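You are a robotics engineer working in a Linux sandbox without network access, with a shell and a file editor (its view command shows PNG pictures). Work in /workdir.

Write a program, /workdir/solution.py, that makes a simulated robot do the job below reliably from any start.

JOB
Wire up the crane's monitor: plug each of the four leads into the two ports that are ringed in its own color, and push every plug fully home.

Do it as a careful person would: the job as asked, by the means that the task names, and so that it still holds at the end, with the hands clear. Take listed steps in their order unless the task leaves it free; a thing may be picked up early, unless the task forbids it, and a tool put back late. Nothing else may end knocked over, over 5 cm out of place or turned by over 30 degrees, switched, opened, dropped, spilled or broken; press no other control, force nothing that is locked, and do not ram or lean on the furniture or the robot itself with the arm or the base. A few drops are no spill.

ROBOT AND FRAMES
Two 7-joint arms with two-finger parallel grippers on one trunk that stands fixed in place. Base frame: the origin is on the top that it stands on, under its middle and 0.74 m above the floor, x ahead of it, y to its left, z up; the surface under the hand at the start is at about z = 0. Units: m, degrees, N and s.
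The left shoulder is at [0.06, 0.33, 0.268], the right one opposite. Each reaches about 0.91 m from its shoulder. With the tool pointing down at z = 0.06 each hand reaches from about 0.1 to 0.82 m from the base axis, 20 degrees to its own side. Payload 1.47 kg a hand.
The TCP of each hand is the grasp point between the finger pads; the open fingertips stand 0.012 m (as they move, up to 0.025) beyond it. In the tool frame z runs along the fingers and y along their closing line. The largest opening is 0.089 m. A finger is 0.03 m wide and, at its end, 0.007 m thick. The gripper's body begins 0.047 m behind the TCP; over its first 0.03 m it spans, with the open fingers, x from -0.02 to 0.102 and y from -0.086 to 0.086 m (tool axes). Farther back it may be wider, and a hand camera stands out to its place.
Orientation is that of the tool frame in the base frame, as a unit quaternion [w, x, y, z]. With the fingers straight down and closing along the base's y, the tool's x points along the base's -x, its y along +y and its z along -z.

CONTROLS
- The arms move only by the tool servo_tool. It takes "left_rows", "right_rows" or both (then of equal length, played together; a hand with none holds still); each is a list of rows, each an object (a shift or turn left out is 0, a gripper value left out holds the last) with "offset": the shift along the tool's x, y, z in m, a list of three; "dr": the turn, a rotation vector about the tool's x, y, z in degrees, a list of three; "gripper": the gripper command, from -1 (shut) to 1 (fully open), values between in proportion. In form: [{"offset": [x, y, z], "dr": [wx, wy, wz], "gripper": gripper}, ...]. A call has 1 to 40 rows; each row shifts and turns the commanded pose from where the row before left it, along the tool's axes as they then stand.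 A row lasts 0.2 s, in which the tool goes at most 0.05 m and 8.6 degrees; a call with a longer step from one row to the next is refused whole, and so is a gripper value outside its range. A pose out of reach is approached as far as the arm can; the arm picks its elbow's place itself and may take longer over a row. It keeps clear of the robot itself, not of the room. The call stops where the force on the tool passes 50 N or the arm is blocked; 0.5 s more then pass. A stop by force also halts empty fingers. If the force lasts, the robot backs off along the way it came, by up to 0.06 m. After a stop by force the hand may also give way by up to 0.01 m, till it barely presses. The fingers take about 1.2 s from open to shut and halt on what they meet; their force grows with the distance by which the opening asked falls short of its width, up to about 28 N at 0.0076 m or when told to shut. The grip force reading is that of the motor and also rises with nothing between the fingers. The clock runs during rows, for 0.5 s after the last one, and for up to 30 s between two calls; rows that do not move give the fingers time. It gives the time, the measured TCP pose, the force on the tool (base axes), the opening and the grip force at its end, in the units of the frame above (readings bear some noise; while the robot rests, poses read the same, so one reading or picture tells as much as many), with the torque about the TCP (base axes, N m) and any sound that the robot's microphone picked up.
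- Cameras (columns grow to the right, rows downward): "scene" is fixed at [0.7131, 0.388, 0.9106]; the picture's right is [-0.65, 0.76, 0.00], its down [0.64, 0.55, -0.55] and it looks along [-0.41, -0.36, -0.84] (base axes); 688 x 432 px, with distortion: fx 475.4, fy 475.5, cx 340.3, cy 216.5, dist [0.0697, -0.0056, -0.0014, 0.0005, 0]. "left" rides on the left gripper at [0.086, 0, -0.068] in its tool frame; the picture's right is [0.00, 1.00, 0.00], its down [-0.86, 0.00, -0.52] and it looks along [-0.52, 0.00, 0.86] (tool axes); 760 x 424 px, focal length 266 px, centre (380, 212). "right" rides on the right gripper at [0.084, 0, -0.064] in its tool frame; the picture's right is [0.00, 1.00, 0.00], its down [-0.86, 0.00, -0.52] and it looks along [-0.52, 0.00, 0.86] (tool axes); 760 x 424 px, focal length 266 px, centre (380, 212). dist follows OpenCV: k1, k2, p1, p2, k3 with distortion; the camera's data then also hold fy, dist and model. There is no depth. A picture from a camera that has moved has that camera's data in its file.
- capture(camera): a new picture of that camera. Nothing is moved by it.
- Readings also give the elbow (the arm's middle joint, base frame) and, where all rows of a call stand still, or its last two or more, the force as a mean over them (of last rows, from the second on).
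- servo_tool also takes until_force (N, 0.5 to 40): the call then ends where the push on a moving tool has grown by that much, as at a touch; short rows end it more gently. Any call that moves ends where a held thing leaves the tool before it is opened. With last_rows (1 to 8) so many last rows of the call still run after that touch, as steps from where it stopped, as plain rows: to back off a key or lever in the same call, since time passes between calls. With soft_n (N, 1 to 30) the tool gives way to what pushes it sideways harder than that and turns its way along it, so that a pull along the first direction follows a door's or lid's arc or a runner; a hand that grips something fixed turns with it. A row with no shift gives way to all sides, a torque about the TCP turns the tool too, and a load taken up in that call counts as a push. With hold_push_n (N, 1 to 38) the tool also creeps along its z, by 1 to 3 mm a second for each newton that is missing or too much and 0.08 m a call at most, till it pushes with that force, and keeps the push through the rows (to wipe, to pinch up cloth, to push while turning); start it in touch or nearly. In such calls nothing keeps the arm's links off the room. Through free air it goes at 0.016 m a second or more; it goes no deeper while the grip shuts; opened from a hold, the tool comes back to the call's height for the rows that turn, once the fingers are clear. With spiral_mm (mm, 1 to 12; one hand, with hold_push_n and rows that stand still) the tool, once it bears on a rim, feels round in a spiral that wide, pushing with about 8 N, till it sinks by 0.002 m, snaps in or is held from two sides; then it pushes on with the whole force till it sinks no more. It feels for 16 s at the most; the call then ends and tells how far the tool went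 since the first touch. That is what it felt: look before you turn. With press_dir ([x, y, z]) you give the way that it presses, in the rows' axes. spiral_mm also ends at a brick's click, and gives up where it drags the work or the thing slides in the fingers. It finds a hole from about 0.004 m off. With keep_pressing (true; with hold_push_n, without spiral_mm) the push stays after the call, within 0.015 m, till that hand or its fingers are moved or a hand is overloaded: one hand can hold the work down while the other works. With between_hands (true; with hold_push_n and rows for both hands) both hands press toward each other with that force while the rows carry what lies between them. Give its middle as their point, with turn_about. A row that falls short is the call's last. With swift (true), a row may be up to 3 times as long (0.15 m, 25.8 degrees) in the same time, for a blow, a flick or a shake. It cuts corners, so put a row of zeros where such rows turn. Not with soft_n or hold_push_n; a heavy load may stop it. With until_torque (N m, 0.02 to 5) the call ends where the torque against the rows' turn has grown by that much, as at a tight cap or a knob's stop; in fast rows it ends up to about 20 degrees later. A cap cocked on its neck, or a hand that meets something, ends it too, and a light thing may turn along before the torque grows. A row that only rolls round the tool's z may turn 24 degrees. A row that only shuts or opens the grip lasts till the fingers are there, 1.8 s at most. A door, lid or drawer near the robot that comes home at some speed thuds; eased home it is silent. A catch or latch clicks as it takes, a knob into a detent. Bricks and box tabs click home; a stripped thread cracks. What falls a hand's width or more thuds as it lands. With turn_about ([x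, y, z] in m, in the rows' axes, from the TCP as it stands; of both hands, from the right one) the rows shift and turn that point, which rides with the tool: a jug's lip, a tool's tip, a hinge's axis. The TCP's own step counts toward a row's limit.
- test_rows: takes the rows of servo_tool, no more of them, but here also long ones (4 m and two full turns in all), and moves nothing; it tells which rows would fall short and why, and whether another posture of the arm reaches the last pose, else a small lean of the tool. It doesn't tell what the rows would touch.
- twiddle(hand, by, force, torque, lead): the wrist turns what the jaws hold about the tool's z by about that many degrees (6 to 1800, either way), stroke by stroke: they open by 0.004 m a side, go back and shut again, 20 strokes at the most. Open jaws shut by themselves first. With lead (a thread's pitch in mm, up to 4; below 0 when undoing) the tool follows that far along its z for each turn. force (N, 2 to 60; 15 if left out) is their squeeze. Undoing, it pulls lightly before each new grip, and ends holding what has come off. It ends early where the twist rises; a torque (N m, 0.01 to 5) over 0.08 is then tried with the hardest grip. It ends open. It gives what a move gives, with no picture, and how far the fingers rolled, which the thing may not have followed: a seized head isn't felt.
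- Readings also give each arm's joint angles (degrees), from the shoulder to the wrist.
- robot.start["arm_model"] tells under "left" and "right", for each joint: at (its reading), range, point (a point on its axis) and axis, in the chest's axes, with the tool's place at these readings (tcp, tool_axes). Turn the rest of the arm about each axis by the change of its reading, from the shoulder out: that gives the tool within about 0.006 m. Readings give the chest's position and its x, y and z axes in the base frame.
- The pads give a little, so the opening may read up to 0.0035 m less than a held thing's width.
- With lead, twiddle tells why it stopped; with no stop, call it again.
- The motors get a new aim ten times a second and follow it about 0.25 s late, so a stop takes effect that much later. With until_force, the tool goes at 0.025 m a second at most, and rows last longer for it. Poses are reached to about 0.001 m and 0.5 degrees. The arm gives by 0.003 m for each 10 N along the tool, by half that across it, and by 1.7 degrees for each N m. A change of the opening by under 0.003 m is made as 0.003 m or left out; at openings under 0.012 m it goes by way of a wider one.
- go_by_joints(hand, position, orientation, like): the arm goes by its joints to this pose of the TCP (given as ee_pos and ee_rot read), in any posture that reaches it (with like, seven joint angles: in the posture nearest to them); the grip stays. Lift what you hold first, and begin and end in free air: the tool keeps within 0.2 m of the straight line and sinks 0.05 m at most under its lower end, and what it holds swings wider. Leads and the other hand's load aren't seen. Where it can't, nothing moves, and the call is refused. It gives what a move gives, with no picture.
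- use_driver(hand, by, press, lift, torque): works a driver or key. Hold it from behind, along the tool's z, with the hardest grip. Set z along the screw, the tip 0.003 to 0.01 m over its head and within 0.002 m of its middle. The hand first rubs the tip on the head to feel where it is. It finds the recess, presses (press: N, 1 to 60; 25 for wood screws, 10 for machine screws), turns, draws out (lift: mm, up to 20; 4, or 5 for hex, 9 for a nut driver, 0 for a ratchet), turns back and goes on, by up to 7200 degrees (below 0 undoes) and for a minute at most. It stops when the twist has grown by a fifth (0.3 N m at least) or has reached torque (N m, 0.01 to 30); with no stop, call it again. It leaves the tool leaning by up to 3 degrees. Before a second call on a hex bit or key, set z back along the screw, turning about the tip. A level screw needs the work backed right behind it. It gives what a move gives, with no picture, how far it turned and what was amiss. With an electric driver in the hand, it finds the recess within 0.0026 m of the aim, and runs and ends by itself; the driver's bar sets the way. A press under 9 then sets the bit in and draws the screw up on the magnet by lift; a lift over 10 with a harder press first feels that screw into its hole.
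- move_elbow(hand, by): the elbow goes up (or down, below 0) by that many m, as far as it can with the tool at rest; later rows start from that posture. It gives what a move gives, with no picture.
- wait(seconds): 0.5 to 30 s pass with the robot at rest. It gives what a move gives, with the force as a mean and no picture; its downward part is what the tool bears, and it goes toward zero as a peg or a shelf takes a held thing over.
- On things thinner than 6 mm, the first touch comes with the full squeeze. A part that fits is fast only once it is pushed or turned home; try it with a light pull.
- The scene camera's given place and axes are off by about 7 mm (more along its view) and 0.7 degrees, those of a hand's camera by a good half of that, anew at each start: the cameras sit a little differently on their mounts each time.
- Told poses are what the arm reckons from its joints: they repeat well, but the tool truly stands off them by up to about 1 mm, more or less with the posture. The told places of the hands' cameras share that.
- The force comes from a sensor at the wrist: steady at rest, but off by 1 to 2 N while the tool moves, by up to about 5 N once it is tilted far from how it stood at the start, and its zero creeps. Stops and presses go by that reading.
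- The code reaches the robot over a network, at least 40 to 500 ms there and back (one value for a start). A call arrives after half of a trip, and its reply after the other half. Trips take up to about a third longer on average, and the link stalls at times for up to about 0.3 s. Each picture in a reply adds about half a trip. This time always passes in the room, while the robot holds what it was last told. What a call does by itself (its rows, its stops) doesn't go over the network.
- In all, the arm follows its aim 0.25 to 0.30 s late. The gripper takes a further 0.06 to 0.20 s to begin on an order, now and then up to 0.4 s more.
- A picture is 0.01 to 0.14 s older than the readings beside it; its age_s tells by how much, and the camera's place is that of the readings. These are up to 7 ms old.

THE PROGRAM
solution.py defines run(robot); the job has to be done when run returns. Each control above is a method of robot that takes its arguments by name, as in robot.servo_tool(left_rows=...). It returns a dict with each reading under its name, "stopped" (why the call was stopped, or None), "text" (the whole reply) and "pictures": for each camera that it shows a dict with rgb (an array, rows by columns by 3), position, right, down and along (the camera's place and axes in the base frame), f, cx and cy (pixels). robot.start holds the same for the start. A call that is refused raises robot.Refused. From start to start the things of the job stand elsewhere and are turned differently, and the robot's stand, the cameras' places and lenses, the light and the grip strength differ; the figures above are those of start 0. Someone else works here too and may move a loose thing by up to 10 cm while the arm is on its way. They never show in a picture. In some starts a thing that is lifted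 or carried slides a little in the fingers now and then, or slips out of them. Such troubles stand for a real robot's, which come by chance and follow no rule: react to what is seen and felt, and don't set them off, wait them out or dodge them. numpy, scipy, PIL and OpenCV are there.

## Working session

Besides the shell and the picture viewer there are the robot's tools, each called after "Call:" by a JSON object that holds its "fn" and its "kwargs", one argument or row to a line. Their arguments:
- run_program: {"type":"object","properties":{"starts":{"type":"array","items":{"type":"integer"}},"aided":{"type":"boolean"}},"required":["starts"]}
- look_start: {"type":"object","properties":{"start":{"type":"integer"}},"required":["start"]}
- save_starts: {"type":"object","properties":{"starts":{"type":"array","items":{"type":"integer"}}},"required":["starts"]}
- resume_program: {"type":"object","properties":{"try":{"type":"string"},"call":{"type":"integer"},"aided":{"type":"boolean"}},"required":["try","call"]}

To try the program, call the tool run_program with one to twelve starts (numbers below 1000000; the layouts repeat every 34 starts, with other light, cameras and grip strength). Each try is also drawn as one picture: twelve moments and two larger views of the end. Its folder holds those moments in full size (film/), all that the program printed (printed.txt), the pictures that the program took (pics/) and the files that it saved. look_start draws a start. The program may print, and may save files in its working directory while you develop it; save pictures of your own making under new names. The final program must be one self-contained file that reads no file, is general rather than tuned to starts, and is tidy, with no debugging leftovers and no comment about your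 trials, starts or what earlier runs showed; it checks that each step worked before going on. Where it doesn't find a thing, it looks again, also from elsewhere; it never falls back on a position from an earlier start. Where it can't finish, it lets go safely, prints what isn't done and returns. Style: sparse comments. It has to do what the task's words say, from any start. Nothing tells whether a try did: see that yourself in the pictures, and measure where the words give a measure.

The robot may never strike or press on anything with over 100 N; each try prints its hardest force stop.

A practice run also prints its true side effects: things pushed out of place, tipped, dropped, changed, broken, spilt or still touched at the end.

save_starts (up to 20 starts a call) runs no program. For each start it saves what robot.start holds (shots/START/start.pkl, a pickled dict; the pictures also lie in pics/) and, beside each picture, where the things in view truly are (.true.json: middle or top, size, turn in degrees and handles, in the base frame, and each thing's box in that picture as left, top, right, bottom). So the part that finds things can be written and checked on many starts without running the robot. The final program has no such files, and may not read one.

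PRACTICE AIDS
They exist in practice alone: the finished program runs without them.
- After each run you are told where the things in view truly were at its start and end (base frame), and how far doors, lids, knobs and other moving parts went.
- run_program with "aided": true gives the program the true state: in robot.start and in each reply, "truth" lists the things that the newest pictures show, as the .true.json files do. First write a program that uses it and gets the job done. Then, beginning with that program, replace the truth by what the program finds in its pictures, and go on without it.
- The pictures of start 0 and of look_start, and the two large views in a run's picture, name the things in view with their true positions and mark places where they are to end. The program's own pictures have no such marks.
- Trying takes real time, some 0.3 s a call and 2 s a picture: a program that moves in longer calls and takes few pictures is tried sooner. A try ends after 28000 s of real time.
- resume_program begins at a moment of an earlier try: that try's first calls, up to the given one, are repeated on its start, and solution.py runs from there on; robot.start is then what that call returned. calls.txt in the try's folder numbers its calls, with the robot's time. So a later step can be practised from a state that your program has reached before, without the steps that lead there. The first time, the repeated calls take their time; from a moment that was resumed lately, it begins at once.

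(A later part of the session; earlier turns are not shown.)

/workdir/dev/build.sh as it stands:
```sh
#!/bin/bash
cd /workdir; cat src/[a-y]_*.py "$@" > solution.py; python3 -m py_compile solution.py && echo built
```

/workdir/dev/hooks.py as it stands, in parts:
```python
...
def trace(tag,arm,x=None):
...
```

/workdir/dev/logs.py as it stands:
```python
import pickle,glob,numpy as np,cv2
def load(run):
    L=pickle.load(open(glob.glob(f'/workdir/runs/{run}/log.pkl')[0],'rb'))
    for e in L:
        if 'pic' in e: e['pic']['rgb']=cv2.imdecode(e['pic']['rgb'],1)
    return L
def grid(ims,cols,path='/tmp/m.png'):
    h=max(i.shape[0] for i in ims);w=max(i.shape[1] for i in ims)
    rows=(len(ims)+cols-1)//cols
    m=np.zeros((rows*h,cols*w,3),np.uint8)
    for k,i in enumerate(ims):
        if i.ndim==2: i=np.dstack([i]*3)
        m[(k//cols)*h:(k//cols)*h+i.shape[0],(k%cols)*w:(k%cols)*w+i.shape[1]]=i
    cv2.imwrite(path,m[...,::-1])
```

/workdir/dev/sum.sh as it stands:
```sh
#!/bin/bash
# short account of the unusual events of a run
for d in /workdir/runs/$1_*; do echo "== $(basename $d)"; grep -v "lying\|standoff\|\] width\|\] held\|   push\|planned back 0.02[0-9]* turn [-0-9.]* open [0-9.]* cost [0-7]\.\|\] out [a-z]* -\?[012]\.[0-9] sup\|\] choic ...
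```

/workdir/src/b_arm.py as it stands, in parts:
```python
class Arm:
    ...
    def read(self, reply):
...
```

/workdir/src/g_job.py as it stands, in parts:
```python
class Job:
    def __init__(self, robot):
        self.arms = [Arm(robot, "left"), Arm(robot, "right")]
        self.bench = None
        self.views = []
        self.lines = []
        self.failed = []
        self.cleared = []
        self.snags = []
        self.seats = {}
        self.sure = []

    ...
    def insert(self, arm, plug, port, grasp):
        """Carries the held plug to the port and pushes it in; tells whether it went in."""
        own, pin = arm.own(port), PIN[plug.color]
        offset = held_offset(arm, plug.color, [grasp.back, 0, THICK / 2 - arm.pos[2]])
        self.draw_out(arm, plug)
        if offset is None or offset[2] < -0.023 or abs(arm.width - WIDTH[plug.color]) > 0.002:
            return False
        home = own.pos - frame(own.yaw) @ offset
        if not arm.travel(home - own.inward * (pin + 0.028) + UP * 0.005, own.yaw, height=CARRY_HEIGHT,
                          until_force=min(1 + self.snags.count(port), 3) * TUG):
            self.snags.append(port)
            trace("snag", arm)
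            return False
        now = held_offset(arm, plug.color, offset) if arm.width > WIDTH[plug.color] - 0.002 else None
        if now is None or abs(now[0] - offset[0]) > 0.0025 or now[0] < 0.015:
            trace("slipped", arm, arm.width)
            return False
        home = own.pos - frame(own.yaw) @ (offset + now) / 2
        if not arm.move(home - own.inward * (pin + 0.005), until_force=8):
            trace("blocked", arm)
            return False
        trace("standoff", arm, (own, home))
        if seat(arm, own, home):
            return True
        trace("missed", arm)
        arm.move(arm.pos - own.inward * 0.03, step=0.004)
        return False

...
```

```bash
cd /workdir && grep -n "" runs/033_start34020/trace.txt | sed -n '60,175p' | cut -c1-200; cat dev/sheet.py dev/show.py
```

```text
60:[342/156] width 11.7 table 0.5 gentle -0.3 0.3N
61:[342/157] held [21.8, 1.2, -20.0] sup 0.44 true [25.3, -0.5, -20.0] tilt 90
62:[346/158] held [25.0, 2.7, -20.0] sup 0.95 true [24.5, -0.2, -20.1] tilt 90
63:[346/158] slipped 0.0117 at [386.5, -173.8, 70.1]
64:[346/158] lay ([333.2, -213.8, 0.0], np.float64(0.0)) at [386.5, -173.8, 70.1]
65:   POSTURE left [60.5, -78.7, -41.3, 140.4, -42.9, 108.6, -145.7]
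66:[373/173] choice y(0.33,0.49,7) g(0.34,-0.24,-59) y(0.38,0.37,-8) -> r green -0.24 port -0.172
67:[376/174] planned back 0.021 turn 0.00 open 0.032 cost 0.1
68:[378/175] lying [339.6, -236.2] yaw -58.5 sup 0.76 err [-2.9, 3.0, -0.1] 1.5 tilt 90
69:[383/175] width 11.7 table 0.6 gentle -0.3 0.8N
70:[383/176] held [21.4, 0.7, -20.0] sup 0.45 true [24.9, -0.3, -20.0] tilt 90
71:[387/177] held [24.5, 2.8, -20.0] sup 0.97 true [23.5, -0.2, -19.8] tilt 90
72:[387/177] slipped 0.0117 at [387.5, -173.8, 69.8]
73:[387/177] lay ([333.2, -213.8, 0.0], np.float64(0.0)) at [387.5, -173.8, 69.8]
74:   POSTURE left [60.9, -78.7, -41.4, 140.4, -42.9, 108.7, -145.3]
75:[420/192] choice y(0.33,0.49,8) g(0.35,-0.23,-47) y(0.38,0.37,-6) -> l yellow 0.37 port 0.380
76:[422/193] planned back 0.021 turn 0.00 open 0.032 cost 0.0
77:[426/194] lying [381.0, 371.5] yaw -5.6 sup 1.00 err [-0.9, 0.0, -0.1] 0.4 tilt 90
78:[432/194] width 11.7 table 0.3 gentle 0.0 0.1N
79:[432/195] held [23.1, 0.8, -19.7] sup 0.72 true [23.9, -0.4, -19.8] tilt 90
80:[436/196] held [24.2, 1.2, -19.7] sup 0.56 true [24.4, -0.1, -19.9] tilt 90
81:[437/196] standoff port [450.3, 379.9, 44.8] -0.4 lag [0.8, -0.2]
82:    push -10.4/-0 -8.5/2 -7.8/8(2,4) -5.9/9 -5.0/14(4,4) -0.5/9* -0.4/18 | ease 0.2/8 q2=-68 yz [0.9 0.7]
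83:[446/197] out yellow 2.2 sup 0.78 true [450.0, 380.0, 45.0] 0.0 tilt 90
84:   POSTURE left [65.2, -81.9, -41.6, 139.4, -44.9, 112.4, -142.5]
85:   POSTURE left [58.6, -76.9, -41.4, 140.5, -42.3, 106.9, -147.6]
86:[465/212] choice y(0.34,0.51,40) g(0.35,-0.23,-47) -> l yellow 0.51 port 0.265
87:[467/213] planned back 0.021 turn 0.00 open 0.032 cost 0.1
88:[469/214] lying [337.8, 506.5] yaw 39.2 sup 0.97 err [0.1, -0.0, -0.1] 0.2 tilt 90
89:[474/214] width 12.0 table 0.2 gentle 0.0 0.1N
90:[474/215] held [19.7, -0.6, -19.6] sup 0.50 true [21.3, -0.5, -19.6] tilt 90
91:[480/216] held [21.3, -0.1, -19.6] sup 0.56 true [21.8, -0.2, -19.4] tilt 90
92:[481/216] standoff port [450.2, 264.9, 45.0] 0.1 lag [-0.2, 0.3]
93:    push -10.7/0 -9.5/3 -8.0/8 -6.3/10 -5.9/13 -5.7/14 -1.4/9* -1.3/16 -1.2/18 | ease 0.2/6 q2=-66 yz [-0.4  0.6]
94:[492/217] out yellow 1.7 sup 0.92 true [450.0, 265.0, 45.0] 0.0 tilt 90
95:   POSTURE left [68.0, -85.1, -40.9, 139.6, -46.1, 114.9, -139.8]
96:   POSTURE left [62.5, -80.9, -41.2, 140.5, -44.2, 110.3, -143.9]
97:[511/232] choice g(0.35,-0.23,-47) -> r green -0.23 port -0.172
98:[512/233] planned back 0.0235 turn 0.00 open 0.032 cost 4.5
99:[514/234] lying [346.3, -228.8] yaw -47.4 sup 0.78 err [-2.4, 2.8, -0.1] -0.4 tilt 90
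100:[519/234] width 11.7 table 0.6 gentle -0.3 0.0N
101:[519/235] held [23.1, 1.5, -20.0] sup 0.49 true [26.2, -0.6, -20.0] tilt 90
102:[523/236] held [26.6, 3.0, -20.0] sup 0.98 true [26.3, -1.0, -19.8] tilt 90
103:[523/236] slipped 0.0117 at [386.7, -174.2, 69.8]
104:[523/236] lay ([330.7, -214.2, 0.0], np.float64(0.0)) at [386.7, -174.2, 69.8]
105:   POSTURE left [61.9, -80.3, -41.1, 140.5, -43.9, 109.7, -144.4]
106:[548/251] choice g(0.34,-0.24,-57) -> r green -0.24 port -0.172
107:[550/252] planned back 0.0235 turn 0.00 open 0.032 cost 4.5
108:[552/253] lying [335.8, -234.6] yaw -56.4 sup 0.78 err [-3.3, 3.1, -0.1] 1.6 tilt 90
109:[557/253] width 11.7 table 0.7 gentle -0.3 0.3N
110:[557/254] held [23.5, 1.0, -20.0] sup 0.52 true [26.9, -0.7, -20.1] tilt 90
111:[561/255] held [26.4, 2.5, -20.0] sup 0.97 true [26.6, -0.2, -20.2] tilt 90
112:[561/255] slipped 0.0117 at [384.3, -173.9, 70.1]
113:[561/255] lay ([330.7, -213.9, 0.0], np.float64(0.0)) at [384.3, -173.9, 70.1]
114:   POSTURE left [60.4, -78.9, -41.2, 140.5, -43.0, 108.5, -145.4]
115:[587/270] choice g(0.34,-0.24,-56) -> r green -0.24 port -0.172
116:[590/271] planned back 0.021 turn 0.17 open 0.037 cost 9.1
117:[592/272] lying [337.0, -235.3] yaw -57.0 sup 0.80 err [-2.5, 2.8, -0.1] 0.0 tilt 90
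118:[597/272] width 11.7 table 0.8 gentle -0.3 0.4N
119:[597/273] held [20.1, 1.2, -19.8] sup 0.50 true [23.3, -0.5, -19.8] tilt 90
120:[601/274] held [23.2, 3.0, -19.8] sup 0.95 true [22.8, -0.5, -20.2] tilt 90
121:[601/274] slipped 0.0117 at [389.2, -173.4, 69.2]
122:[601/274] lay ([333.2, -213.4, 0.0], np.float64(0.0)) at [389.2, -173.4, 69.2]
123:   POSTURE left [60.7, -78.5, -41.0, 140.4, -42.9, 108.7, -145.3]
124:[632/289] choice g(0.34,-0.23,-51) -> r green -0.23 port -0.172
125:[635/290] planned back 0.005 turn 0.00 open 0.032 cost 12.1
126:[637/291] lying [342.6, -230.8] yaw -51.6 sup 0.92 err [-2.3, 2.6, -0.0] 0.4 tilt 90
127:[642/291] width 11.7 table 0.6 gentle -0.3 0.0N
128:[643/291] lay ([349.2, -227.1, 0.0], np.float64(0.0)) at [339.4, -227.1, 40.3]
129:   POSTURE left [60.8, -78.0, -41.2, 140.1, -42.7, 108.7, -145.2]
130:[675/306] choice g(0.35,-0.23,-43) -> r green -0.23 port -0.172
131:[678/307] planned back 0.021 turn 0.00 open 0.032 cost 4.1
132:[680/308] lying [352.2, -230.3] yaw -43.4 sup 0.92 err [-1.3, 2.6, -0.1] 0.6 tilt 90
133:[685/308] width 11.7 table 0.6 gentle -0.3 0.1N
134:[685/309] held [19.9, 1.2, -20.1] sup 0.56 true [22.4, -0.7, -20.0] tilt 90
135:[689/310] held [22.9, 2.6, -20.1] sup 0.95 true [22.4, -1.2, -20.1] tilt 90
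136:[689/310] slipped 0.0117 at [389.6, -172.9, 70.1]
137:[689/310] lay ([333.2, -212.9, 0.0], np.float64(0.0)) at [389.6, -172.9, 70.1]
138:   POSTURE left [60.7, -77.8, -41.4, 139.9, -42.5, 108.5, -145.4]
139:[723/325] choice g(0.35,-0.23,-46) -> r green -0.23 port -0.172
140:[726/326] planned back 0.021 turn 0.17 open 0.037 cost 9.1
141:[728/327] lying [347.0, -226.7] yaw -46.1 sup 0.97 err [-1.9, 3.2, -0.0] -0.1 tilt 90
142:[733/327] width 11.7 table 0.7 gentle 0.5 0.1N
143:[733/328] held [20.4, 1.8, -20.2] sup 0.62 true [22.7, -0.3, -20.3] tilt 90
144:[737/329] held [23.2, 2.7, -20.2] sup 0.97 true [22.6, -0.9, -20.0] tilt 90
145:[737/329] slipped 0.0117 at [387.4, -174.1, 69.9]
146:[737/329] lay ([333.2, -214.1, 0.0], np.float64(0.0)) at [387.4, -174.1, 69.9]
147:   POSTURE left [60.9, -77.7, -41.6, 139.7, -42.2, 108.6, -145.3]
148:   SHORT left [280.2, 153.9, 160.0] [-0.7, -4.2, 2.9] 0 [97.9, -43.6, -59.7, 146.6, -25.6, 72.4, -118.9] []
149:[770/344] choice g(0.34,-0.23,-53) -> r green -0.23 port -0.172
150:[773/346] planned back 0.061 turn 0.00 open 0.032 cost 14.1
151:[779/346] width 3.1 table 0.8 gentle 0.0 0.1N
152:[780/346] lay ([293.2, -223.0, 0.0], np.float64(0.0)) at [304.3, -183.0, 40.4]
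153:   POSTURE left [60.5, -78.2, -41.5, 140.3, -43.2, 108.5, -145.7]
154:[805/361] choice g(0.35,-0.24,-29) -> r green -0.24 port -0.172
155:[807/362] planned back 0.021 turn 0.17 open 0.037 cost 9.1
156:[809/363] lying [354.1, -237.8] yaw -28.7 sup 1.00 err [0.3, 3.0, -0.0] 0.3 tilt 90
157:[814/363] width 11.7 table 0.7 gentle 0.5 1.0N
158:[814/364] held [20.4, 2.2, -19.8] sup 0.81 true [21.4, -0.7, -19.9] tilt 90
159:[818/365] held [21.2, 2.7, -19.8] sup 0.92 true [21.5, -0.3, -19.5] tilt 90
160:[819/365] standoff port [451.2, -172.3, 45.0] 0.1 lag [-0.5, -0.0]
161:    push -14.7/0 -14.3/6(-1,4) -14.1/11(1,4) -10.4/6 -7.6/5 -6.4/10 -6.0/12 -5.8/13 -1.6/9* -1.2/16 -1.2/18 | ease 0.2/6 q2=6 yz [0.1 1.2]
162:[832/366] out green 1.5 sup 0.89 true [450.0, -175.0, 45.0] 0.0 tilt 89
163:   POSTURE left [61.0, -77.9, -41.8, 139.8, -42.9, 108.8, -145.5]
164:[852/381] choice 
165:    push -1.6/5 -1.5/12(-3,6) -1.4/15 -1.3/17(-1,4) | ease 0.2/4 q2=19 yz [0.2 0.8]
166:[862/382] out green 0.6 sup 1.00 true [450.0, -35.0, 45.0] 0.0 tilt 90
167:    push -1.5/6 -1.4/11(3,3) -1.2/16 -1.2/16 -1.2/18 | ease 0.3/8 q2=-32 yz [-0.2 -2.3]
168:[876/383] out blue 1.4 sup 0.82 true [450.5, 25.0, 45.0] 0.0 tilt 90
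169:    push -1.2/7 -1.1/12 -1.0/15 -0.9/17 | ease 0.3/9 q2=-26 yz [-0. -3.]
170:[889/384] out red 1.4 sup 0.88 true [450.0, 85.0, 45.0] 0.0 tilt 90
171:    push -1.8/9(2,6) -1.7/15(2,7) -1.6/14 -1.5/16 -1.5/19(1,4) | ease 0.3/8 q2=-17 yz [ 0.1 -1.7]
172:[902/385] out blue -0.8 sup 0.74 true [450.5, 205.0, 45.0] 0.0 tilt 90
173:    push -2.1/10(2,7) -2.0/14(2,6) -1.9/17(0,6) -1.8/14 -1.8/20 | ease 0.3/9 q2=-18 yz [ 0.2 -1.6]
174:[916/386] out yellow 0.8 sup 0.78 true [450.0, 265.0, 45.0] 0.0 tilt 90
175:    push -2.7/6 -2.5/14(-0,8) -2.4/16(1,5) -2.3/18 | ease 0.4/4 q2=-26 yz [-0.3 -1.3]
import sys,glob,json; sys.path.insert(0,'/workdir/dev')
from logs import *
run,a,b=sys.argv[1],int(sys.argv[2]),int(sys.argv[3]); ims=[]
for f in sorted(glob.glob(f'/workdir/runs/{run}/pics/*.png'),key=lambda f:int(f.split('/')[-1].split('_')[0])):
    n=int(f.split('/')[-1].split('_')[0]); J=json.load(open(f[:-3]+'json')); p=J.get('position') or J.get('camera',{}).get('position')
    if a<=n<=b and p[2]<0.2:
        im=cv2.resize(cv2.imread(f)[...,::-1][:,130:630],(300,254),interpolation=cv2.INTER_AREA)
        cv2.putText(im,f.split('/')[-1][:-4]+f' {p[0]:.2f} {p[1]:.2f} {p[2]:.3f}',(2,12),0,0.45,(255,0,255)); ims.append(im)
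print(len(ims)); grid(ims[:36],6)
import sys; sys.path.insert(0,'/workdir/dev')
from logs import *
L=load(sys.argv[1]); ims=[]
for a in sys.argv[2:]:
    crop=a.endswith('c'); a=a.rstrip('c')
    for i in (range(int(a.split('-')[0]),int(a.split('-')[1])+1) if '-' in a else [int(a)]):
        e=L[i]; im=e['pic']['rgb'].copy()
        if crop: im=cv2.resize(im[150:400,280:480],None,fx=1.6,fy=1.6,interpolation=cv2.INTER_CUBIC)
        cv2.putText(im,f"{i} {e['tag']} {e['hand'][0]} {np.round(e['pos'],3)}",(3,14),0,0.45,(255,0,255)); ims.append(im)
grid(ims,2 if max(i.shape[1] for i in ims)>400 else 5)
```

```bash
cd /workdir && cat dev/logs.py && python3 dev/show.py 033_start34020 155-157c 174-176c 362-364c && sed -n 1,60p runs/033_start34020/trace.txt | cut -c1-200
```

```text
import pickle,glob,numpy as np,cv2
def load(run):
    L=pickle.load(open(glob.glob(f'/workdir/runs/{run}/log.pkl')[0],'rb'))
    for e in L:
        if 'pic' in e: e['pic']['rgb']=cv2.imdecode(e['pic']['rgb'],1)
    return L
def grid(ims,cols,path='/tmp/m.png'):
    h=max(i.shape[0] for i in ims);w=max(i.shape[1] for i in ims)
    rows=(len(ims)+cols-1)//cols
    m=np.zeros((rows*h,cols*w,3),np.uint8)
    for k,i in enumerate(ims):
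        if i.ndim==2: i=np.dstack([i]*3)
        m[(k//cols)*h:(k//cols)*h+i.shape[0],(k%cols)*w:(k%cols)*w+i.shape[1]]=i
    cv2.imwrite(path,m[...,::-1])
   POSTURE left [60.9, -79.1, -41.4, 140.2, -43.4, 109.0, -145.7]
[42/37] choice g(0.33,-0.20,-29) b(0.40,0.04,-4) b(0.39,-0.05,-2) r(0.30,0.33,21) y(0.37,0.45,7) r(0.39,0.12,22) g(0.36,-0.13,-29) y(0.38,0.37,6) -> l blue 0.04 port 0.205
[43/38] planned back 0.021 turn 0.00 open 0.041 cost 0.0
[45/39] lying [400.2, 35.6] yaw -4.3 sup 0.98 err [-1.2, -0.4, -0.0] -0.3 tilt 90
[50/39] width 20.8 table 0.1 gentle -0.2 0.3N
[50/40] held [22.0, 1.2, -20.0] sup 0.83 true [22.8, 0.4, -20.0] tilt 90
[54/41] held [21.8, 0.0, -20.0] sup 0.69 true [22.8, -0.3, -19.7] tilt 90
[55/41] standoff port [450.2, 205.0, 45.0] -0.0 lag [-0.1, -0.4]
    push -9.9/1 -9.2/5 -7.8/7 -6.2/10 -5.5/12 -5.2/13 -0.9/9* -0.6/15 -0.5/18 | ease 0.3/7 q2=-44 yz [0.4 0.4]
[66/42] out blue 1.6 sup 0.86 true [450.5, 205.0, 45.0] 0.0 tilt 90
   POSTURE left [60.2, -78.5, -41.4, 140.4, -43.1, 108.5, -145.9]
[86/57] choice g(0.33,-0.20,-29) y(0.38,0.37,8) b(0.39,-0.05,-50) r(0.30,0.33,22) r(0.39,0.12,21) y(0.37,0.45,6) g(0.36,-0.13,-29) -> l blue -0.05 port 0.025
[88/58] planned back 0.021 turn 0.00 open 0.041 cost 0.1
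[90/59] lying [390.9, -52.9] yaw -53.9 sup 0.78 err [-1.3, -1.1, -0.1] -1.9 tilt 90
[95/59] width 20.8 table 0.1 gentle -0.2 0.2N
[95/60] held [20.8, 0.1, -20.1] sup 0.71 true [23.4, -0.1, -20.2] tilt 90
[99/61] held [22.1, 0.6, -20.1] sup 0.82 true [23.1, -0.5, -20.4] tilt 90
[100/61] standoff port [450.2, 24.9, 45.2] -0.1 lag [0.8, -0.2]
    push -9.8/0 -9.0/4 -8.5/7 -6.9/11(3,3) -6.5/13 -6.4/12 -6.1/14 -1.7/12* -1.6/15 -1.6/18 | ease 0.2/6 q2=-37 yz [0.7 0.2]
[112/62] out blue 1.1 sup 0.89 true [449.5, 25.0, 45.0] 0.0 tilt 89
   POSTURE left [58.2, -76.4, -41.9, 140.3, -42.3, 106.6, -148.3]
[143/77] choice g(0.33,-0.20,-29) g(0.36,-0.13,-30) y(0.37,0.45,5) r(0.30,0.33,22) r(0.39,0.12,21) y(0.38,0.37,7) -> l red 0.12 port 0.085
[145/78] planned back 0.021 turn 0.00 open 0.032 cost 0.0
[147/79] lying [389.4, 118.5] yaw 20.0 sup 0.89 err [-0.9, -0.8, -0.1] -2.0 tilt 90
[152/79] width 12.0 table 0.1 gentle 0.0 0.8N
[152/80] held [19.8, 0.2, -19.6] sup 0.67 true [20.2, -0.3, -19.7] tilt 90
[156/81] held [20.0, -0.3, -19.6] sup 0.59 true [21.0, 0.1, -19.8] tilt 90
[157/81] standoff port [450.2, 84.9, 45.2] 0.3 lag [0.3, 0.0]
    push -9.3/0 -8.8/4 -7.8/7 -6.4/10 -5.8/13(1,4) -1.3/8* -1.0/14 -1.0/18(2,4) | ease 0.1/6 q2=-22 yz [0.1 0.3]
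[167/82] out red 0.7 sup 0.84 true [450.0, 85.0, 45.0] 0.0 tilt 90
[188/97] choice g(0.33,-0.20,-29) y(0.38,0.37,4) r(0.30,0.33,22) y(0.37,0.45,7) g(0.36,-0.13,-30) -> l yellow 0.45 port 0.380 ASIDE
[191/98] planned back 0.021 turn 0.00 open 0.032 cost 0.0
[193/99] lying [372.0, 451.5] yaw 7.2 sup 0.90 err [-0.9, -0.2, -0.0] 0.2 tilt 90
[198/99] width 12.0 table 0.4 gentle 0.0 0.7N
[199/99] lay ([308.2, 488.8, 0.0], np.float64(0.0)) at [350.7, 448.8, 40.0]
   POSTURE left [62.9, -80.7, -41.5, 140.0, -44.2, 110.5, -143.9]
[229/114] choice g(0.32,-0.20,-29) y(0.33,0.49,8) y(0.38,0.37,-5) g(0.36,-0.13,-30) r(0.30,0.33,22) -> l red 0.33 port 0.450
[232/115] planned back 0.021 turn 0.00 open 0.032 cost 0.0
[234/116] lying [301.4, 331.8] yaw 20.3 sup 1.00 err [-0.4, 0.4, -0.1] -1.7 tilt 90
[239/116] width 11.7 table 0.4 gentle 0.0 0.6N
[239/117] held [20.2, -0.0, -19.8] sup 0.58 true [21.4, -0.2, -19.8] tilt 90
[243/118] held [21.6, 0.6, -19.8] sup 0.56 true [21.6, -0.0, -20.1] tilt 90
[244/118] standoff port [450.4, 450.0, 44.8] -0.5 lag [-0.1, -0.4]
    push -10.2/0 -8.6/5 -7.2/7 -5.9/12 -5.5/13 -1.5/9* -1.0/15 -0.8/19 | ease 0.2/7 q2=-64 yz [0.2 0.6]
[254/119] out red 1.0 sup 0.80 true [450.0, 450.0, 45.0] 0.0 tilt 90
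   POSTURE left [60.4, -79.5, -41.2, 140.8, -43.3, 108.7, -145.8]
[283/134] choice g(0.33,-0.20,-29) y(0.33,0.49,8) y(0.38,0.37,-7) g(0.36,-0.13,-29) -> r green -0.13 port -0.035
[285/135] planned back 0.021 turn 0.00 open 0.032 cost 0.1
[289/136] lying [364.2, -127.3] yaw -29.3 sup 1.00 err [-1.6, 2.6, -0.1] -0.3 tilt 90
[295/136] width 12.0 table 0.6 gentle 0.0 0.6N
[295/137] held [23.1, 1.9, -20.3] sup 0.61 true [24.8, -1.1, -20.2] tilt 90
[299/138] held [24.2, 2.8, -20.3] sup 0.86 true [23.9, -0.5, -19.8] tilt 90
[300/138] standoff port [450.7, -32.0, 45.0] 0.1 lag [-0.4, 0.2]
    push -12.9/0 -11.6/4 -10.3/6 -7.3/6 -6.4/11 -5.9/12 -5.7/12 -5.5/13 -1.2/11* -1.1/16 -1.0/19 | ease 0.2/6 q2=16 yz [-0. -0.]
[313/139] out green 0.8 sup 0.94 true [450.0, -35.0, 45.0] 0.0 tilt 90
   POSTURE left [60.4, -79.3, -41.2, 140.8, -43.3, 108.5, -145.8]
[333/154] choice y(0.33,0.49,9) g(0.33,-0.20,-52) y(0.38,0.37,-6) -> r green -0.20 port -0.172
[335/155] planned back 0.021 turn 0.00 open 0.032 cost 0.1
[337/156] lying [324.7, -201.1] yaw -52.7 sup 0.76 err [-3.5, 2.3, -0.1] -0.7 tilt 90
[342/156] width 11.7 table 0.5 gentle -0.3 0.3N
```

View /tmp/m.png

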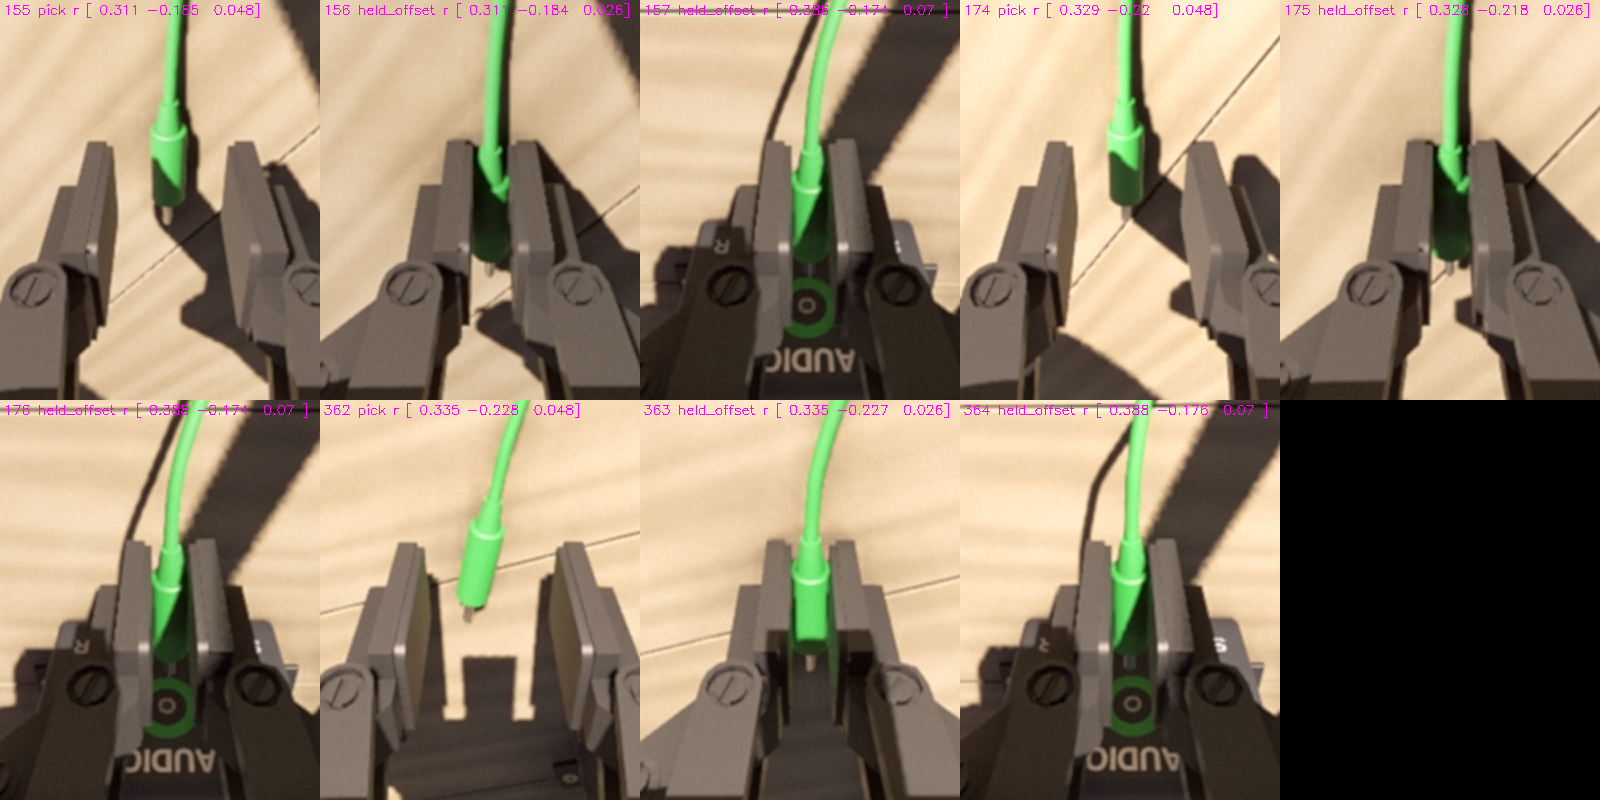

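```bash
cd /workdir && python3 - <<'E'
import re
p='src/g_job.py'; s=open(p).read()
s=s.replace("""        self.snags = []
""","""        self.snags = []
        self.slips = []
""")
old="""        if now is None or abs(now[0] - offset[0]) > 0.0025 or now[0] < 0.015:
            trace("slipped", arm, arm.width)
"""
new="""        # Shade can make a plug seem to have slid, so the bound widens with each slip at this port.
        if now is None or abs(now[0] - offset[0]) > (1 + self.slips.count(port)) * 0.0025 or now[0] < 0.015:
            self.slips.append(port)
            trace("slipped", arm, arm.width)
"""
assert old in s
s=s.replace(old,new); open(p,'w').write(s)
E
dev/build.sh dev/hooks.py; grep -h "slipped" -B2 runs/0{22,23,30,33}_*/trace.txt | cut -c1-120 | head -90
```

```text
built
[278/95] held [25.6, -0.4, -19.7] sup 0.87 true [28.5, 0.1, -19.8] tilt 90
[282/96] held [28.3, 1.7, -19.7] sup 0.84 true [27.9, 0.2, -18.7] tilt 94
[282/96] slipped 0.0115 at [380.1, -275.1, 69.7]
--
[325/119] held [21.2, 2.2, -19.6] sup 0.76 true [21.7, 0.6, -19.4] tilt 90
[329/120] held [24.2, 1.7, -19.6] sup 0.87 true [21.7, 0.5, -18.7] tilt 90
[329/120] slipped 0.0115 at [387.4, -277.6, 68.8]
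--
[227/80] held [21.4, 1.1, -20.0] sup 0.79 true [25.2, -0.4, -20.0] tilt 90
[231/81] held [24.4, 1.6, -20.0] sup 0.78 true [25.1, 0.7, -19.7] tilt 90
[231/81] slipped 0.0211 at [391.5, -74.6, 69.8]
--
[342/157] held [21.8, 1.2, -20.0] sup 0.44 true [25.3, -0.5, -20.0] tilt 90
[346/158] held [25.0, 2.7, -20.0] sup 0.95 true [24.5, -0.2, -20.1] tilt 90
[346/158] slipped 0.0117 at [386.5, -173.8, 70.1]
--
[383/176] held [21.4, 0.7, -20.0] sup 0.45 true [24.9, -0.3, -20.0] tilt 90
[387/177] held [24.5, 2.8, -20.0] sup 0.97 true [23.5, -0.2, -19.8] tilt 90
[387/177] slipped 0.0117 at [387.5, -173.8, 69.8]
--
[519/235] held [23.1, 1.5, -20.0] sup 0.49 true [26.2, -0.6, -20.0] tilt 90
[523/236] held [26.6, 3.0, -20.0] sup 0.98 true [26.3, -1.0, -19.8] tilt 90
[523/236] slipped 0.0117 at [386.7, -174.2, 69.8]
--
[557/254] held [23.5, 1.0, -20.0] sup 0.52 true [26.9, -0.7, -20.1] tilt 90
[561/255] held [26.4, 2.5, -20.0] sup 0.97 true [26.6, -0.2, -20.2] tilt 90
[561/255] slipped 0.0117 at [384.3, -173.9, 70.1]
--
[597/273] held [20.1, 1.2, -19.8] sup 0.50 true [23.3, -0.5, -19.8] tilt 90
[601/274] held [23.2, 3.0, -19.8] sup 0.95 true [22.8, -0.5, -20.2] tilt 90
[601/274] slipped 0.0117 at [389.2, -173.4, 69.2]
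--
[685/309] held [19.9, 1.2, -20.1] sup 0.56 true [22.4, -0.7, -20.0] tilt 90
[689/310] held [22.9, 2.6, -20.1] sup 0.95 true [22.4, -1.2, -20.1] tilt 90
[689/310] slipped 0.0117 at [389.6, -172.9, 70.1]
--
[733/328] held [20.4, 1.8, -20.2] sup 0.62 true [22.7, -0.3, -20.3] tilt 90
[737/329] held [23.2, 2.7, -20.2] sup 0.97 true [22.6, -0.9, -20.0] tilt 90
[737/329] slipped 0.0117 at [387.4, -174.1, 69.9]
--
[202/71] held [19.5, 0.9, -19.4] sup 0.98 true [21.7, 0.6, -19.4] tilt 90
[206/72] held [22.1, 1.5, -19.4] sup 0.94 true [22.3, 0.9, -19.2] tilt 90
[206/72] slipped 0.0211 at [392.2, -75.8, 69.2]
```

Call:
{"fn": "run_program", "kwargs": {
  "starts": [34020,136021,148842,161663,174484,187305,200126,212947],
  "aided": true
}}

```text
start 34020: the program ran to its end; ended at 1644 s after 881 calls; force stops 0; side effects: none; picture: runs/034_start34020/film.png
truly, at the start (base frame, m): yellow lead middle [0.257, 0.397, 0.003]; yellow plug middle [0.358, 0.45, 0.006], turned -83.0 degrees; yellow plug middle [0.368, 0.37, 0.006], turned -83.0 degrees; red lead middle [0.219, 0.174, 0.002]; red plug middle [0.288, 0.326, 0.006], turned -68.0 degrees; red plug middle [0.376, 0.114, 0.006], turned -68.0 degrees; blue lead middle [0.273, 0.0, 0.003]; blue plug middle [0.386, 0.037, 0.006], turned -94.0 degrees; blue plug middle [0.38, -0.053, 0.006], turned -94.0 degrees; green lead middle [0.238, -0.106, 0.003]; green plug middle [0.353, -0.124, 0.006], turned -119.0 degrees; green plug middle [0.313, -0.194, 0.006], turned -119.0 degrees
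truly, at the end (base frame, m): yellow lead middle [0.347, 0.333, 0.026]; yellow plug middle [0.435, 0.265, 0.045], turned -90.0 degrees; yellow plug middle [0.435, 0.38, 0.045], turned -90.0 degrees; red lead middle [0.344, 0.265, 0.023]; red plug middle [0.435, 0.45, 0.045], turned -90.0 degrees; red plug middle [0.435, 0.085, 0.045], turned -90.0 degrees; blue lead middle [0.333, 0.115, 0.022]; blue plug middle [0.435, 0.205, 0.045], turned -90.0 degrees; blue plug middle [0.434, 0.025, 0.045], turned -90.0 degrees; green lead middle [0.334, -0.104, 0.023]; green plug middle [0.437, -0.035, 0.045], turned -90.0 degrees; green plug middle [0.437, -0.175, 0.045], turned -90.0 degrees
FILLED 8 sure 8 failed 2 calls 611 pics 272

start 136021: the program ran to its end; ended at 1292 s after 719 calls; force stops 0; side effects: none; picture: runs/034_start136021/film.png
truly, at the start (base frame, m): yellow lead middle [0.219, 0.368, 0.003]; yellow plug middle [0.332, 0.383, 0.006], turned -103.0 degrees; yellow plug middle [0.314, 0.305, 0.006], turned -103.0 degrees; red lead middle [0.244, 0.133, 0.002]; red plug middle [0.399, 0.197, 0.006], turned -111.0 degrees; red plug middle [0.316, -0.018, 0.006], turned -111.0 degrees; blue lead middle [0.235, -0.151, 0.003]; blue plug middle [0.335, -0.087, 0.006], turned -79.0 degrees; blue plug middle [0.352, -0.175, 0.006], turned -79.0 degrees; green lead middle [0.253, -0.314, 0.003]; green plug middle [0.342, -0.239, 0.006], turned -70.0 degrees; green plug middle [0.369, -0.315, 0.006], turned -70.0 degrees
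truly, at the end (base frame, m): yellow lead middle [0.336, 0.231, 0.024]; yellow plug middle [0.435, 0.28, 0.045], turned -91.0 degrees; yellow plug middle [0.435, 0.165, 0.045], turned -90.0 degrees; red lead middle [0.344, 0.166, 0.023]; red plug middle [0.435, 0.35, 0.045], turned -91.0 degrees; red plug middle [0.435, -0.015, 0.045], turned -90.0 degrees; blue lead middle [0.333, 0.015, 0.022]; blue plug middle [0.435, 0.105, 0.045], turned -90.0 degrees; blue plug middle [0.434, -0.075, 0.045], turned -90.0 degrees; green lead middle [0.334, -0.207, 0.023]; green plug middle [0.437, -0.135, 0.045], turned -90.0 degrees; green plug middle [0.437, -0.275, 0.045], turned -90.0 degrees
FILLED 8 sure 8 failed 9 calls 565 pics 156

start 148842: the program ran to its end; ended at 1035 s after 555 calls; force stops 0; side effects: none; picture: runs/034_start148842/film.png
truly, at the start (base frame, m): yellow lead middle [0.222, 0.303, 0.004]; yellow plug middle [0.326, 0.349, 0.006], turned -89.0 degrees; yellow plug middle [0.33, 0.249, 0.006], turned -99.0 degrees; red lead middle [0.271, 0.189, 0.002]; red plug middle [0.431, 0.238, 0.006], turned -116.0 degrees; red plug middle [0.33, 0.032, 0.006], turned -116.0 degrees; blue lead middle [0.237, -0.114, 0.003]; blue plug middle [0.351, -0.079, 0.006], turned -95.0 degrees; blue plug middle [0.342, -0.169, 0.006], turned -95.0 degrees; green lead middle [0.288, -0.231, 0.003]; green plug middle [0.403, -0.218, 0.006], turned -104.0 degrees; green plug middle [0.384, -0.296, 0.006], turned -104.0 degrees
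truly, at the end (base frame, m): yellow lead middle [0.347, 0.225, 0.026]; yellow plug middle [0.435, 0.165, 0.045], turned -91.0 degrees; yellow plug middle [0.435, 0.28, 0.045], turned -91.0 degrees; red lead middle [0.346, 0.167, 0.016]; red plug middle [0.435, 0.35, 0.045], turned -91.0 degrees; red plug middle [0.435, -0.015, 0.045], turned -90.0 degrees; blue lead middle [0.333, 0.015, 0.022]; blue plug middle [0.435, 0.105, 0.045], turned -90.0 degrees; blue plug middle [0.434, -0.075, 0.044], turned -90.0 degrees; green lead middle [0.334, -0.204, 0.023]; green plug middle [0.437, -0.135, 0.045], turned -90.0 degrees; green plug middle [0.437, -0.275, 0.045], turned -91.0 degrees
FILLED 8 sure 8 failed 2 calls 436 pics 121

start 161663: the program ran to its end; ended at 833 s after 479 calls; force stops 0; side effects: none; picture: runs/034_start161663/film.png
truly, at the start (base frame, m): yellow lead middle [0.306, 0.259, 0.003]; yellow plug middle [0.415, 0.292, 0.006], turned -94.0 degrees; yellow plug middle [0.41, 0.212, 0.006], turned -94.0 degrees; red lead middle [0.225, 0.073, 0.003]; red plug middle [0.371, 0.155, 0.006], turned -104.0 degrees; red plug middle [0.315, -0.067, 0.006], turned -105.0 degrees; blue lead middle [0.275, -0.067, 0.003]; blue plug middle [0.382, -0.014, 0.006], turned -86.0 degrees; blue plug middle [0.388, -0.104, 0.006], turned -86.0 degrees; green lead middle [0.283, -0.243, 0.003]; green plug middle [0.358, -0.155, 0.006], turned -61.0 degrees; green plug middle [0.398, -0.225, 0.006], turned -61.0 degrees
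truly, at the end (base frame, m): yellow lead middle [0.332, 0.172, 0.023]; yellow plug middle [0.435, 0.23, 0.045], turned -90.0 degrees; yellow plug middle [0.435, 0.115, 0.045], turned -91.0 degrees; red lead middle [0.342, 0.118, 0.027]; red plug middle [0.435, 0.3, 0.045], turned -90.0 degrees; red plug middle [0.435, -0.065, 0.045], turned -90.0 degrees; blue lead middle [0.333, -0.035, 0.022]; blue plug middle [0.435, 0.055, 0.045], turned -90.0 degrees; blue plug middle [0.434, -0.125, 0.045], turned -90.0 degrees; green lead middle [0.333, -0.257, 0.023]; green plug middle [0.437, -0.185, 0.045], turned -90.0 degrees; green plug middle [0.437, -0.325, 0.045], turned -90.0 degrees
FILLED 8 sure 8 failed 1 calls 371 pics 110

start 174484: the program ran to its end; ended at 881 s after 498 calls; force stops 0; side effects: none; picture: runs/034_start174484/film.png
truly, at the start (base frame, m): yellow lead middle [0.302, 0.206, 0.003]; yellow plug middle [0.395, 0.272, 0.006], turned -75.0 degrees; yellow plug middle [0.416, 0.194, 0.006], turned -75.0 degrees; red lead middle [0.135, 0.036, 0.003]; red plug middle [0.264, 0.142, 0.006], turned -94.0 degrees; red plug middle [0.248, -0.087, 0.006], turned -93.0 degrees; blue lead middle [0.25, -0.111, 0.004]; blue plug middle [0.325, -0.061, 0.006], turned -68.0 degrees; blue plug middle [0.36, -0.144, 0.006], turned -68.0 degrees; green lead middle [0.211, -0.2, 0.003]; green plug middle [0.326, -0.214, 0.006], turned -117.0 degrees; green plug middle [0.289, -0.285, 0.006], turned -117.0 degrees
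truly, at the end (base frame, m): yellow lead middle [0.332, 0.223, 0.023]; yellow plug middle [0.435, 0.28, 0.045], turned -91.0 degrees; yellow plug middle [0.435, 0.165, 0.045], turned -91.0 degrees; red lead middle [0.341, 0.168, 0.028]; red plug middle [0.435, 0.35, 0.045], turned -90.0 degrees; red plug middle [0.435, -0.015, 0.045], turned -90.0 degrees; blue lead middle [0.351, 0.038, 0.02]; blue plug middle [0.435, 0.105, 0.045], turned -90.0 degrees; blue plug middle [0.434, -0.075, 0.045], turned -90.0 degrees; green lead middle [0.334, -0.207, 0.024]; green plug middle [0.437, -0.135, 0.045], turned -89.0 degrees; green plug middle [0.437, -0.275, 0.045], turned -89.0 degrees
FILLED 8 sure 8 failed 1 calls 389 pics 111

start 187305: the program ran to its end; ended at 930 s after 493 calls; force stops 0; side effects: none; picture: runs/034_start187305/film.png
truly, at the start (base frame, m): yellow lead middle [0.314, 0.475, 0.003]; yellow plug middle [0.427, 0.461, 0.006], turned -118.0 degrees; yellow plug middle [0.39, 0.39, 0.006], turned -118.0 degrees; red lead middle [0.189, 0.094, 0.002]; red plug middle [0.28, 0.236, 0.006], turned -76.0 degrees; red plug middle [0.336, 0.012, 0.006], turned -76.0 degrees; blue lead middle [0.282, 0.077, 0.003]; blue plug middle [0.378, 0.148, 0.006], turned -76.0 degrees; blue plug middle [0.4, 0.06, 0.006], turned -76.0 degrees; green lead middle [0.185, -0.062, 0.003]; green plug middle [0.294, -0.022, 0.006], turned -90.0 degrees; green plug middle [0.294, -0.102, 0.006], turned -90.0 degrees
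truly, at the end (base frame, m): yellow lead middle [0.332, 0.322, 0.022]; yellow plug middle [0.435, 0.38, 0.045], turned -90.0 degrees; yellow plug middle [0.435, 0.265, 0.045], turned -90.0 degrees; red lead middle [0.34, 0.268, 0.028]; red plug middle [0.435, 0.45, 0.045], turned -90.0 degrees; red plug middle [0.435, 0.085, 0.045], turned -90.0 degrees; blue lead middle [0.333, 0.116, 0.022]; blue plug middle [0.435, 0.205, 0.045], turned -90.0 degrees; blue plug middle [0.435, 0.025, 0.045], turned -90.0 degrees; green lead middle [0.334, -0.106, 0.023]; green plug middle [0.437, -0.035, 0.045], turned -90.0 degrees; green plug middle [0.437, -0.175, 0.045], turned -90.0 degrees
FILLED 8 sure 8 failed 1 calls 386 pics 109

start 200126: the program ran to its end; ended at 834 s after 482 calls; force stops 0; side effects: none; picture: runs/034_start200126/film.png
truly, at the start (base frame, m): yellow lead middle [0.224, 0.413, 0.003]; yellow plug middle [0.334, 0.385, 0.006], turned -125.0 degrees; yellow plug middle [0.289, 0.32, 0.006], turned -125.0 degrees; red lead middle [0.244, 0.137, 0.002]; red plug middle [0.394, 0.21, 0.006], turned -107.0 degrees; red plug middle [0.325, -0.01, 0.006], turned -108.0 degrees; blue lead middle [0.266, -0.192, 0.003]; blue plug middle [0.339, -0.098, 0.006], turned -60.0 degrees; blue plug middle [0.384, -0.177, 0.006], turned -60.0 degrees; green lead middle [0.314, -0.382, 0.003]; green plug middle [0.393, -0.297, 0.006], turned -63.0 degrees; green plug middle [0.429, -0.368, 0.006], turned -63.0 degrees
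truly, at the end (base frame, m): yellow lead middle [0.332, 0.222, 0.023]; yellow plug middle [0.435, 0.28, 0.045], turned -91.0 degrees; yellow plug middle [0.435, 0.165, 0.045], turned -90.0 degrees; red lead middle [0.344, 0.167, 0.022]; red plug middle [0.435, 0.35, 0.045], turned -90.0 degrees; red plug middle [0.435, -0.015, 0.045], turned -90.0 degrees; blue lead middle [0.333, 0.015, 0.022]; blue plug middle [0.435, 0.105, 0.045], turned -90.0 degrees; blue plug middle [0.434, -0.075, 0.045], turned -90.0 degrees; green lead middle [0.334, -0.204, 0.023]; green plug middle [0.437, -0.135, 0.045], turned -90.0 degrees; green plug middle [0.437, -0.275, 0.045], turned -90.0 degrees
FILLED 8 sure 8 failed 1 calls 376 pics 108

start 212947: the program ran to its end; ended at 984 s after 515 calls; force stops 0; side effects: none; picture: runs/034_start212947/film.png
truly, at the start (base frame, m): yellow lead middle [0.215, 0.249, 0.003]; yellow plug middle [0.286, 0.338, 0.006], turned -59.0 degrees; yellow plug middle [0.327, 0.27, 0.006], turned -59.0 degrees; red lead middle [0.193, 0.029, 0.002]; red plug middle [0.266, 0.174, 0.006], turned -66.0 degrees; red plug middle [0.354, -0.034, 0.006], turned -76.0 degrees; blue lead middle [0.294, -0.142, 0.003]; blue plug middle [0.415, -0.143, 0.006], turned -105.0 degrees; blue plug middle [0.377, -0.224, 0.006], turned -114.0 degrees; green lead middle [0.319, -0.428, 0.003]; green plug middle [0.394, -0.339, 0.006], turned -61.0 degrees; green plug middle [0.433, -0.409, 0.006], turned -61.0 degrees
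truly, at the end (base frame, m): yellow lead middle [0.333, 0.168, 0.024]; yellow plug middle [0.435, 0.23, 0.045], turned -90.0 degrees; yellow plug middle [0.435, 0.115, 0.045], turned -90.0 degrees; red lead middle [0.347, 0.116, 0.017]; red plug middle [0.435, 0.3, 0.045], turned -90.0 degrees; red plug middle [0.435, -0.065, 0.045], turned -90.0 degrees; blue lead middle [0.333, -0.035, 0.022]; blue plug middle [0.435, 0.055, 0.045], turned -90.0 degrees; blue plug middle [0.434, -0.125, 0.045], turned -90.0 degrees; green lead middle [0.334, -0.253, 0.023]; green plug middle [0.437, -0.185, 0.045], turned -90.0 degrees; green plug middle [0.437, -0.325, 0.045], turned -90.0 degrees
FILLED 8 sure 8 failed 2 calls 404 pics 113
```

```bash
cd /workdir && dev/sum.sh 034 170 | grep -v POSTURE
```

```text
== 034_start136021
   RESET left [[20.8, -53.1, -28.3, 144.4, -22.3, 85.5, -175.4]]
[62/35] -> l yellow 0.30 port 0.165 ASIDE
[73/37] lay ([307.7, 168.6, 0.0], (0.0)) at [307.8, 308.6, 39.9]
[224/81] slipped 0.0116 at [387.8, -135.8, 69.6]
[224/81] lay ([332.7, -135.8, 0.0], (0.0)) at [387.8, -135.8, 69.6]
[308/104] planned back 0.10300000000000001 turn 0.00 open 0.032 cost 19.5
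[317/104] lay ([252.7, 322.0, 0.0], (0.7999999999999998)) at [283.6, 225.8, 39.5]
[331/109] planned back 0.061 turn 0.00 open 0.032 cost 14.1
[338/109] lay ([292.7, 425.5, 0.0], (0.0)) at [309.1, 325.5, 40.1]
[354/114] planned back 0.061 turn 0.00 open 0.032 cost 14.1
[361/114] lay ([292.7, 400.4, 0.0], (0.0)) at [311.1, 400.4, 40.1]
[377/119] planned back 0.061 turn 0.00 open 0.032 cost 14.1
[384/119] lay ([292.7, 402.9, 0.0], (0.0)) at [303.1, 382.9, 40.0]
[399/124] planned back 0.061 turn 0.00 open 0.032 cost 14.1
[406/124] lay ([242.7, 394.4, 0.0], (0.0)) at [320.2, 374.4, 39.7]
   SHORT right [300.0, -420.0, 280.0] [-4.8, 1.4, 0.1] -1 [35.2, -61.9, -34.9, 143.9, -30.5, 92.2, -163.9] []
[422/129] planned back 0.021 turn 0.00 open 0.032 cost 9.0
[433/132] slipped 0.0116 at [393.4, 165.8, 69.5]
[433/132] lay ([257.7, 125.8, 0.0], (0.0)) at [393.4, 165.8, 69.5]
[447/137] planned back 0.131 turn 0.00 open 0.024 cost 23.5
[454/137] lay ([213.0, 215.7, 0.0], (-0.7999999999999998)) at [308.3, 136.8, 40.1]
[468/143] planned back 0.026 turn 0.00 open 0.032 cost 12.2
== 034_start148842
[65/35] -> l yellow 0.35 port 0.280 ASIDE
[77/37] lay ([281.3, 371.4, 0.0], (0.0)) at [319.2, 351.4, 39.5]
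[267/93] planned back 0.005 turn 0.00 open 0.024 cost 15.0
[278/94] lay ([347.3, 427.4, 0.0], (0.0)) at [353.4, 287.4, 42.9]
== 034_start161663
   RESET left [[20.7, -53.2, -28.3, 144.3, -22.2, 85.5, -175.2]]
[39/29] lay ([332.4, 114.8, 0.0], (0.0)) at [404.1, 214.8, 39.3]
== 034_start174484
[228/81] planned back 0.021 turn 0.00 open 0.041 cost 10.6
[239/84] slipped 0.0213 at [391.8, -74.6, 69.8]
[239/84] lay ([332.3, -74.6, 0.0], (0.0)) at [391.8, -74.6, 69.8]
   SHORT left [428.6, 104.5, 65.7] [-0.7, 3.8, -3.5] 0 [69.3, 11.7, -37.6, 136.3, 12.0, 35.5, -157.6] []
== 034_start187305
   RESET right [[20.8, -53.0, -28.1, 144.2, -22.1, 85.6, -175.3]]
[30/26] -> l red 0.02 port 0.086 ASIDE
[39/28] lay ([331.3, 92.7, 0.0], (0.0)) at [330.2, 12.7, 40.2]
   RESET left [[74.0, -89.7, -40.2, 138.1, -48.2, 120.4, -135.9]]
== 034_start200126
[196/72] planned back 0.061 turn 0.00 open 0.032 cost 14.1
[203/72] lay ([291.9, -275.4, 0.0], (0.0)) at [381.1, -315.4, 40.0]
== 034_start212947
   RESET left [[20.7, -53.2, -28.3, 144.3, -22.1, 85.6, -175.2]]
[163/63] planned back 0.061 turn 0.00 open 0.032 cost 14.1
[170/63] lay ([292.3, -336.4, 0.0], (0.0)) at [386.0, -356.4, 39.5]
[279/95] planned back 0.061 turn 0.00 open 0.032 cost 14.1
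[286/95] lay ([292.3, 344.6, 0.0], (0.0)) at [270.3, 264.6, 39.8]
[299/100] planned back 0.021 turn 0.00 open 0.032 cost 8.6
== 034_start34020
[178/97] -> l yellow 0.45 port 0.380 ASIDE
[189/99] lay ([307.8, 490.1, 0.0], (0.0)) at [350.7, 450.1, 39.6]
[329/158] slipped 0.0117 at [390.9, -173.0, 70.1]
[329/158] lay ([332.8, -213.0, 0.0], (0.0)) at [390.9, -173.0, 70.1]
```

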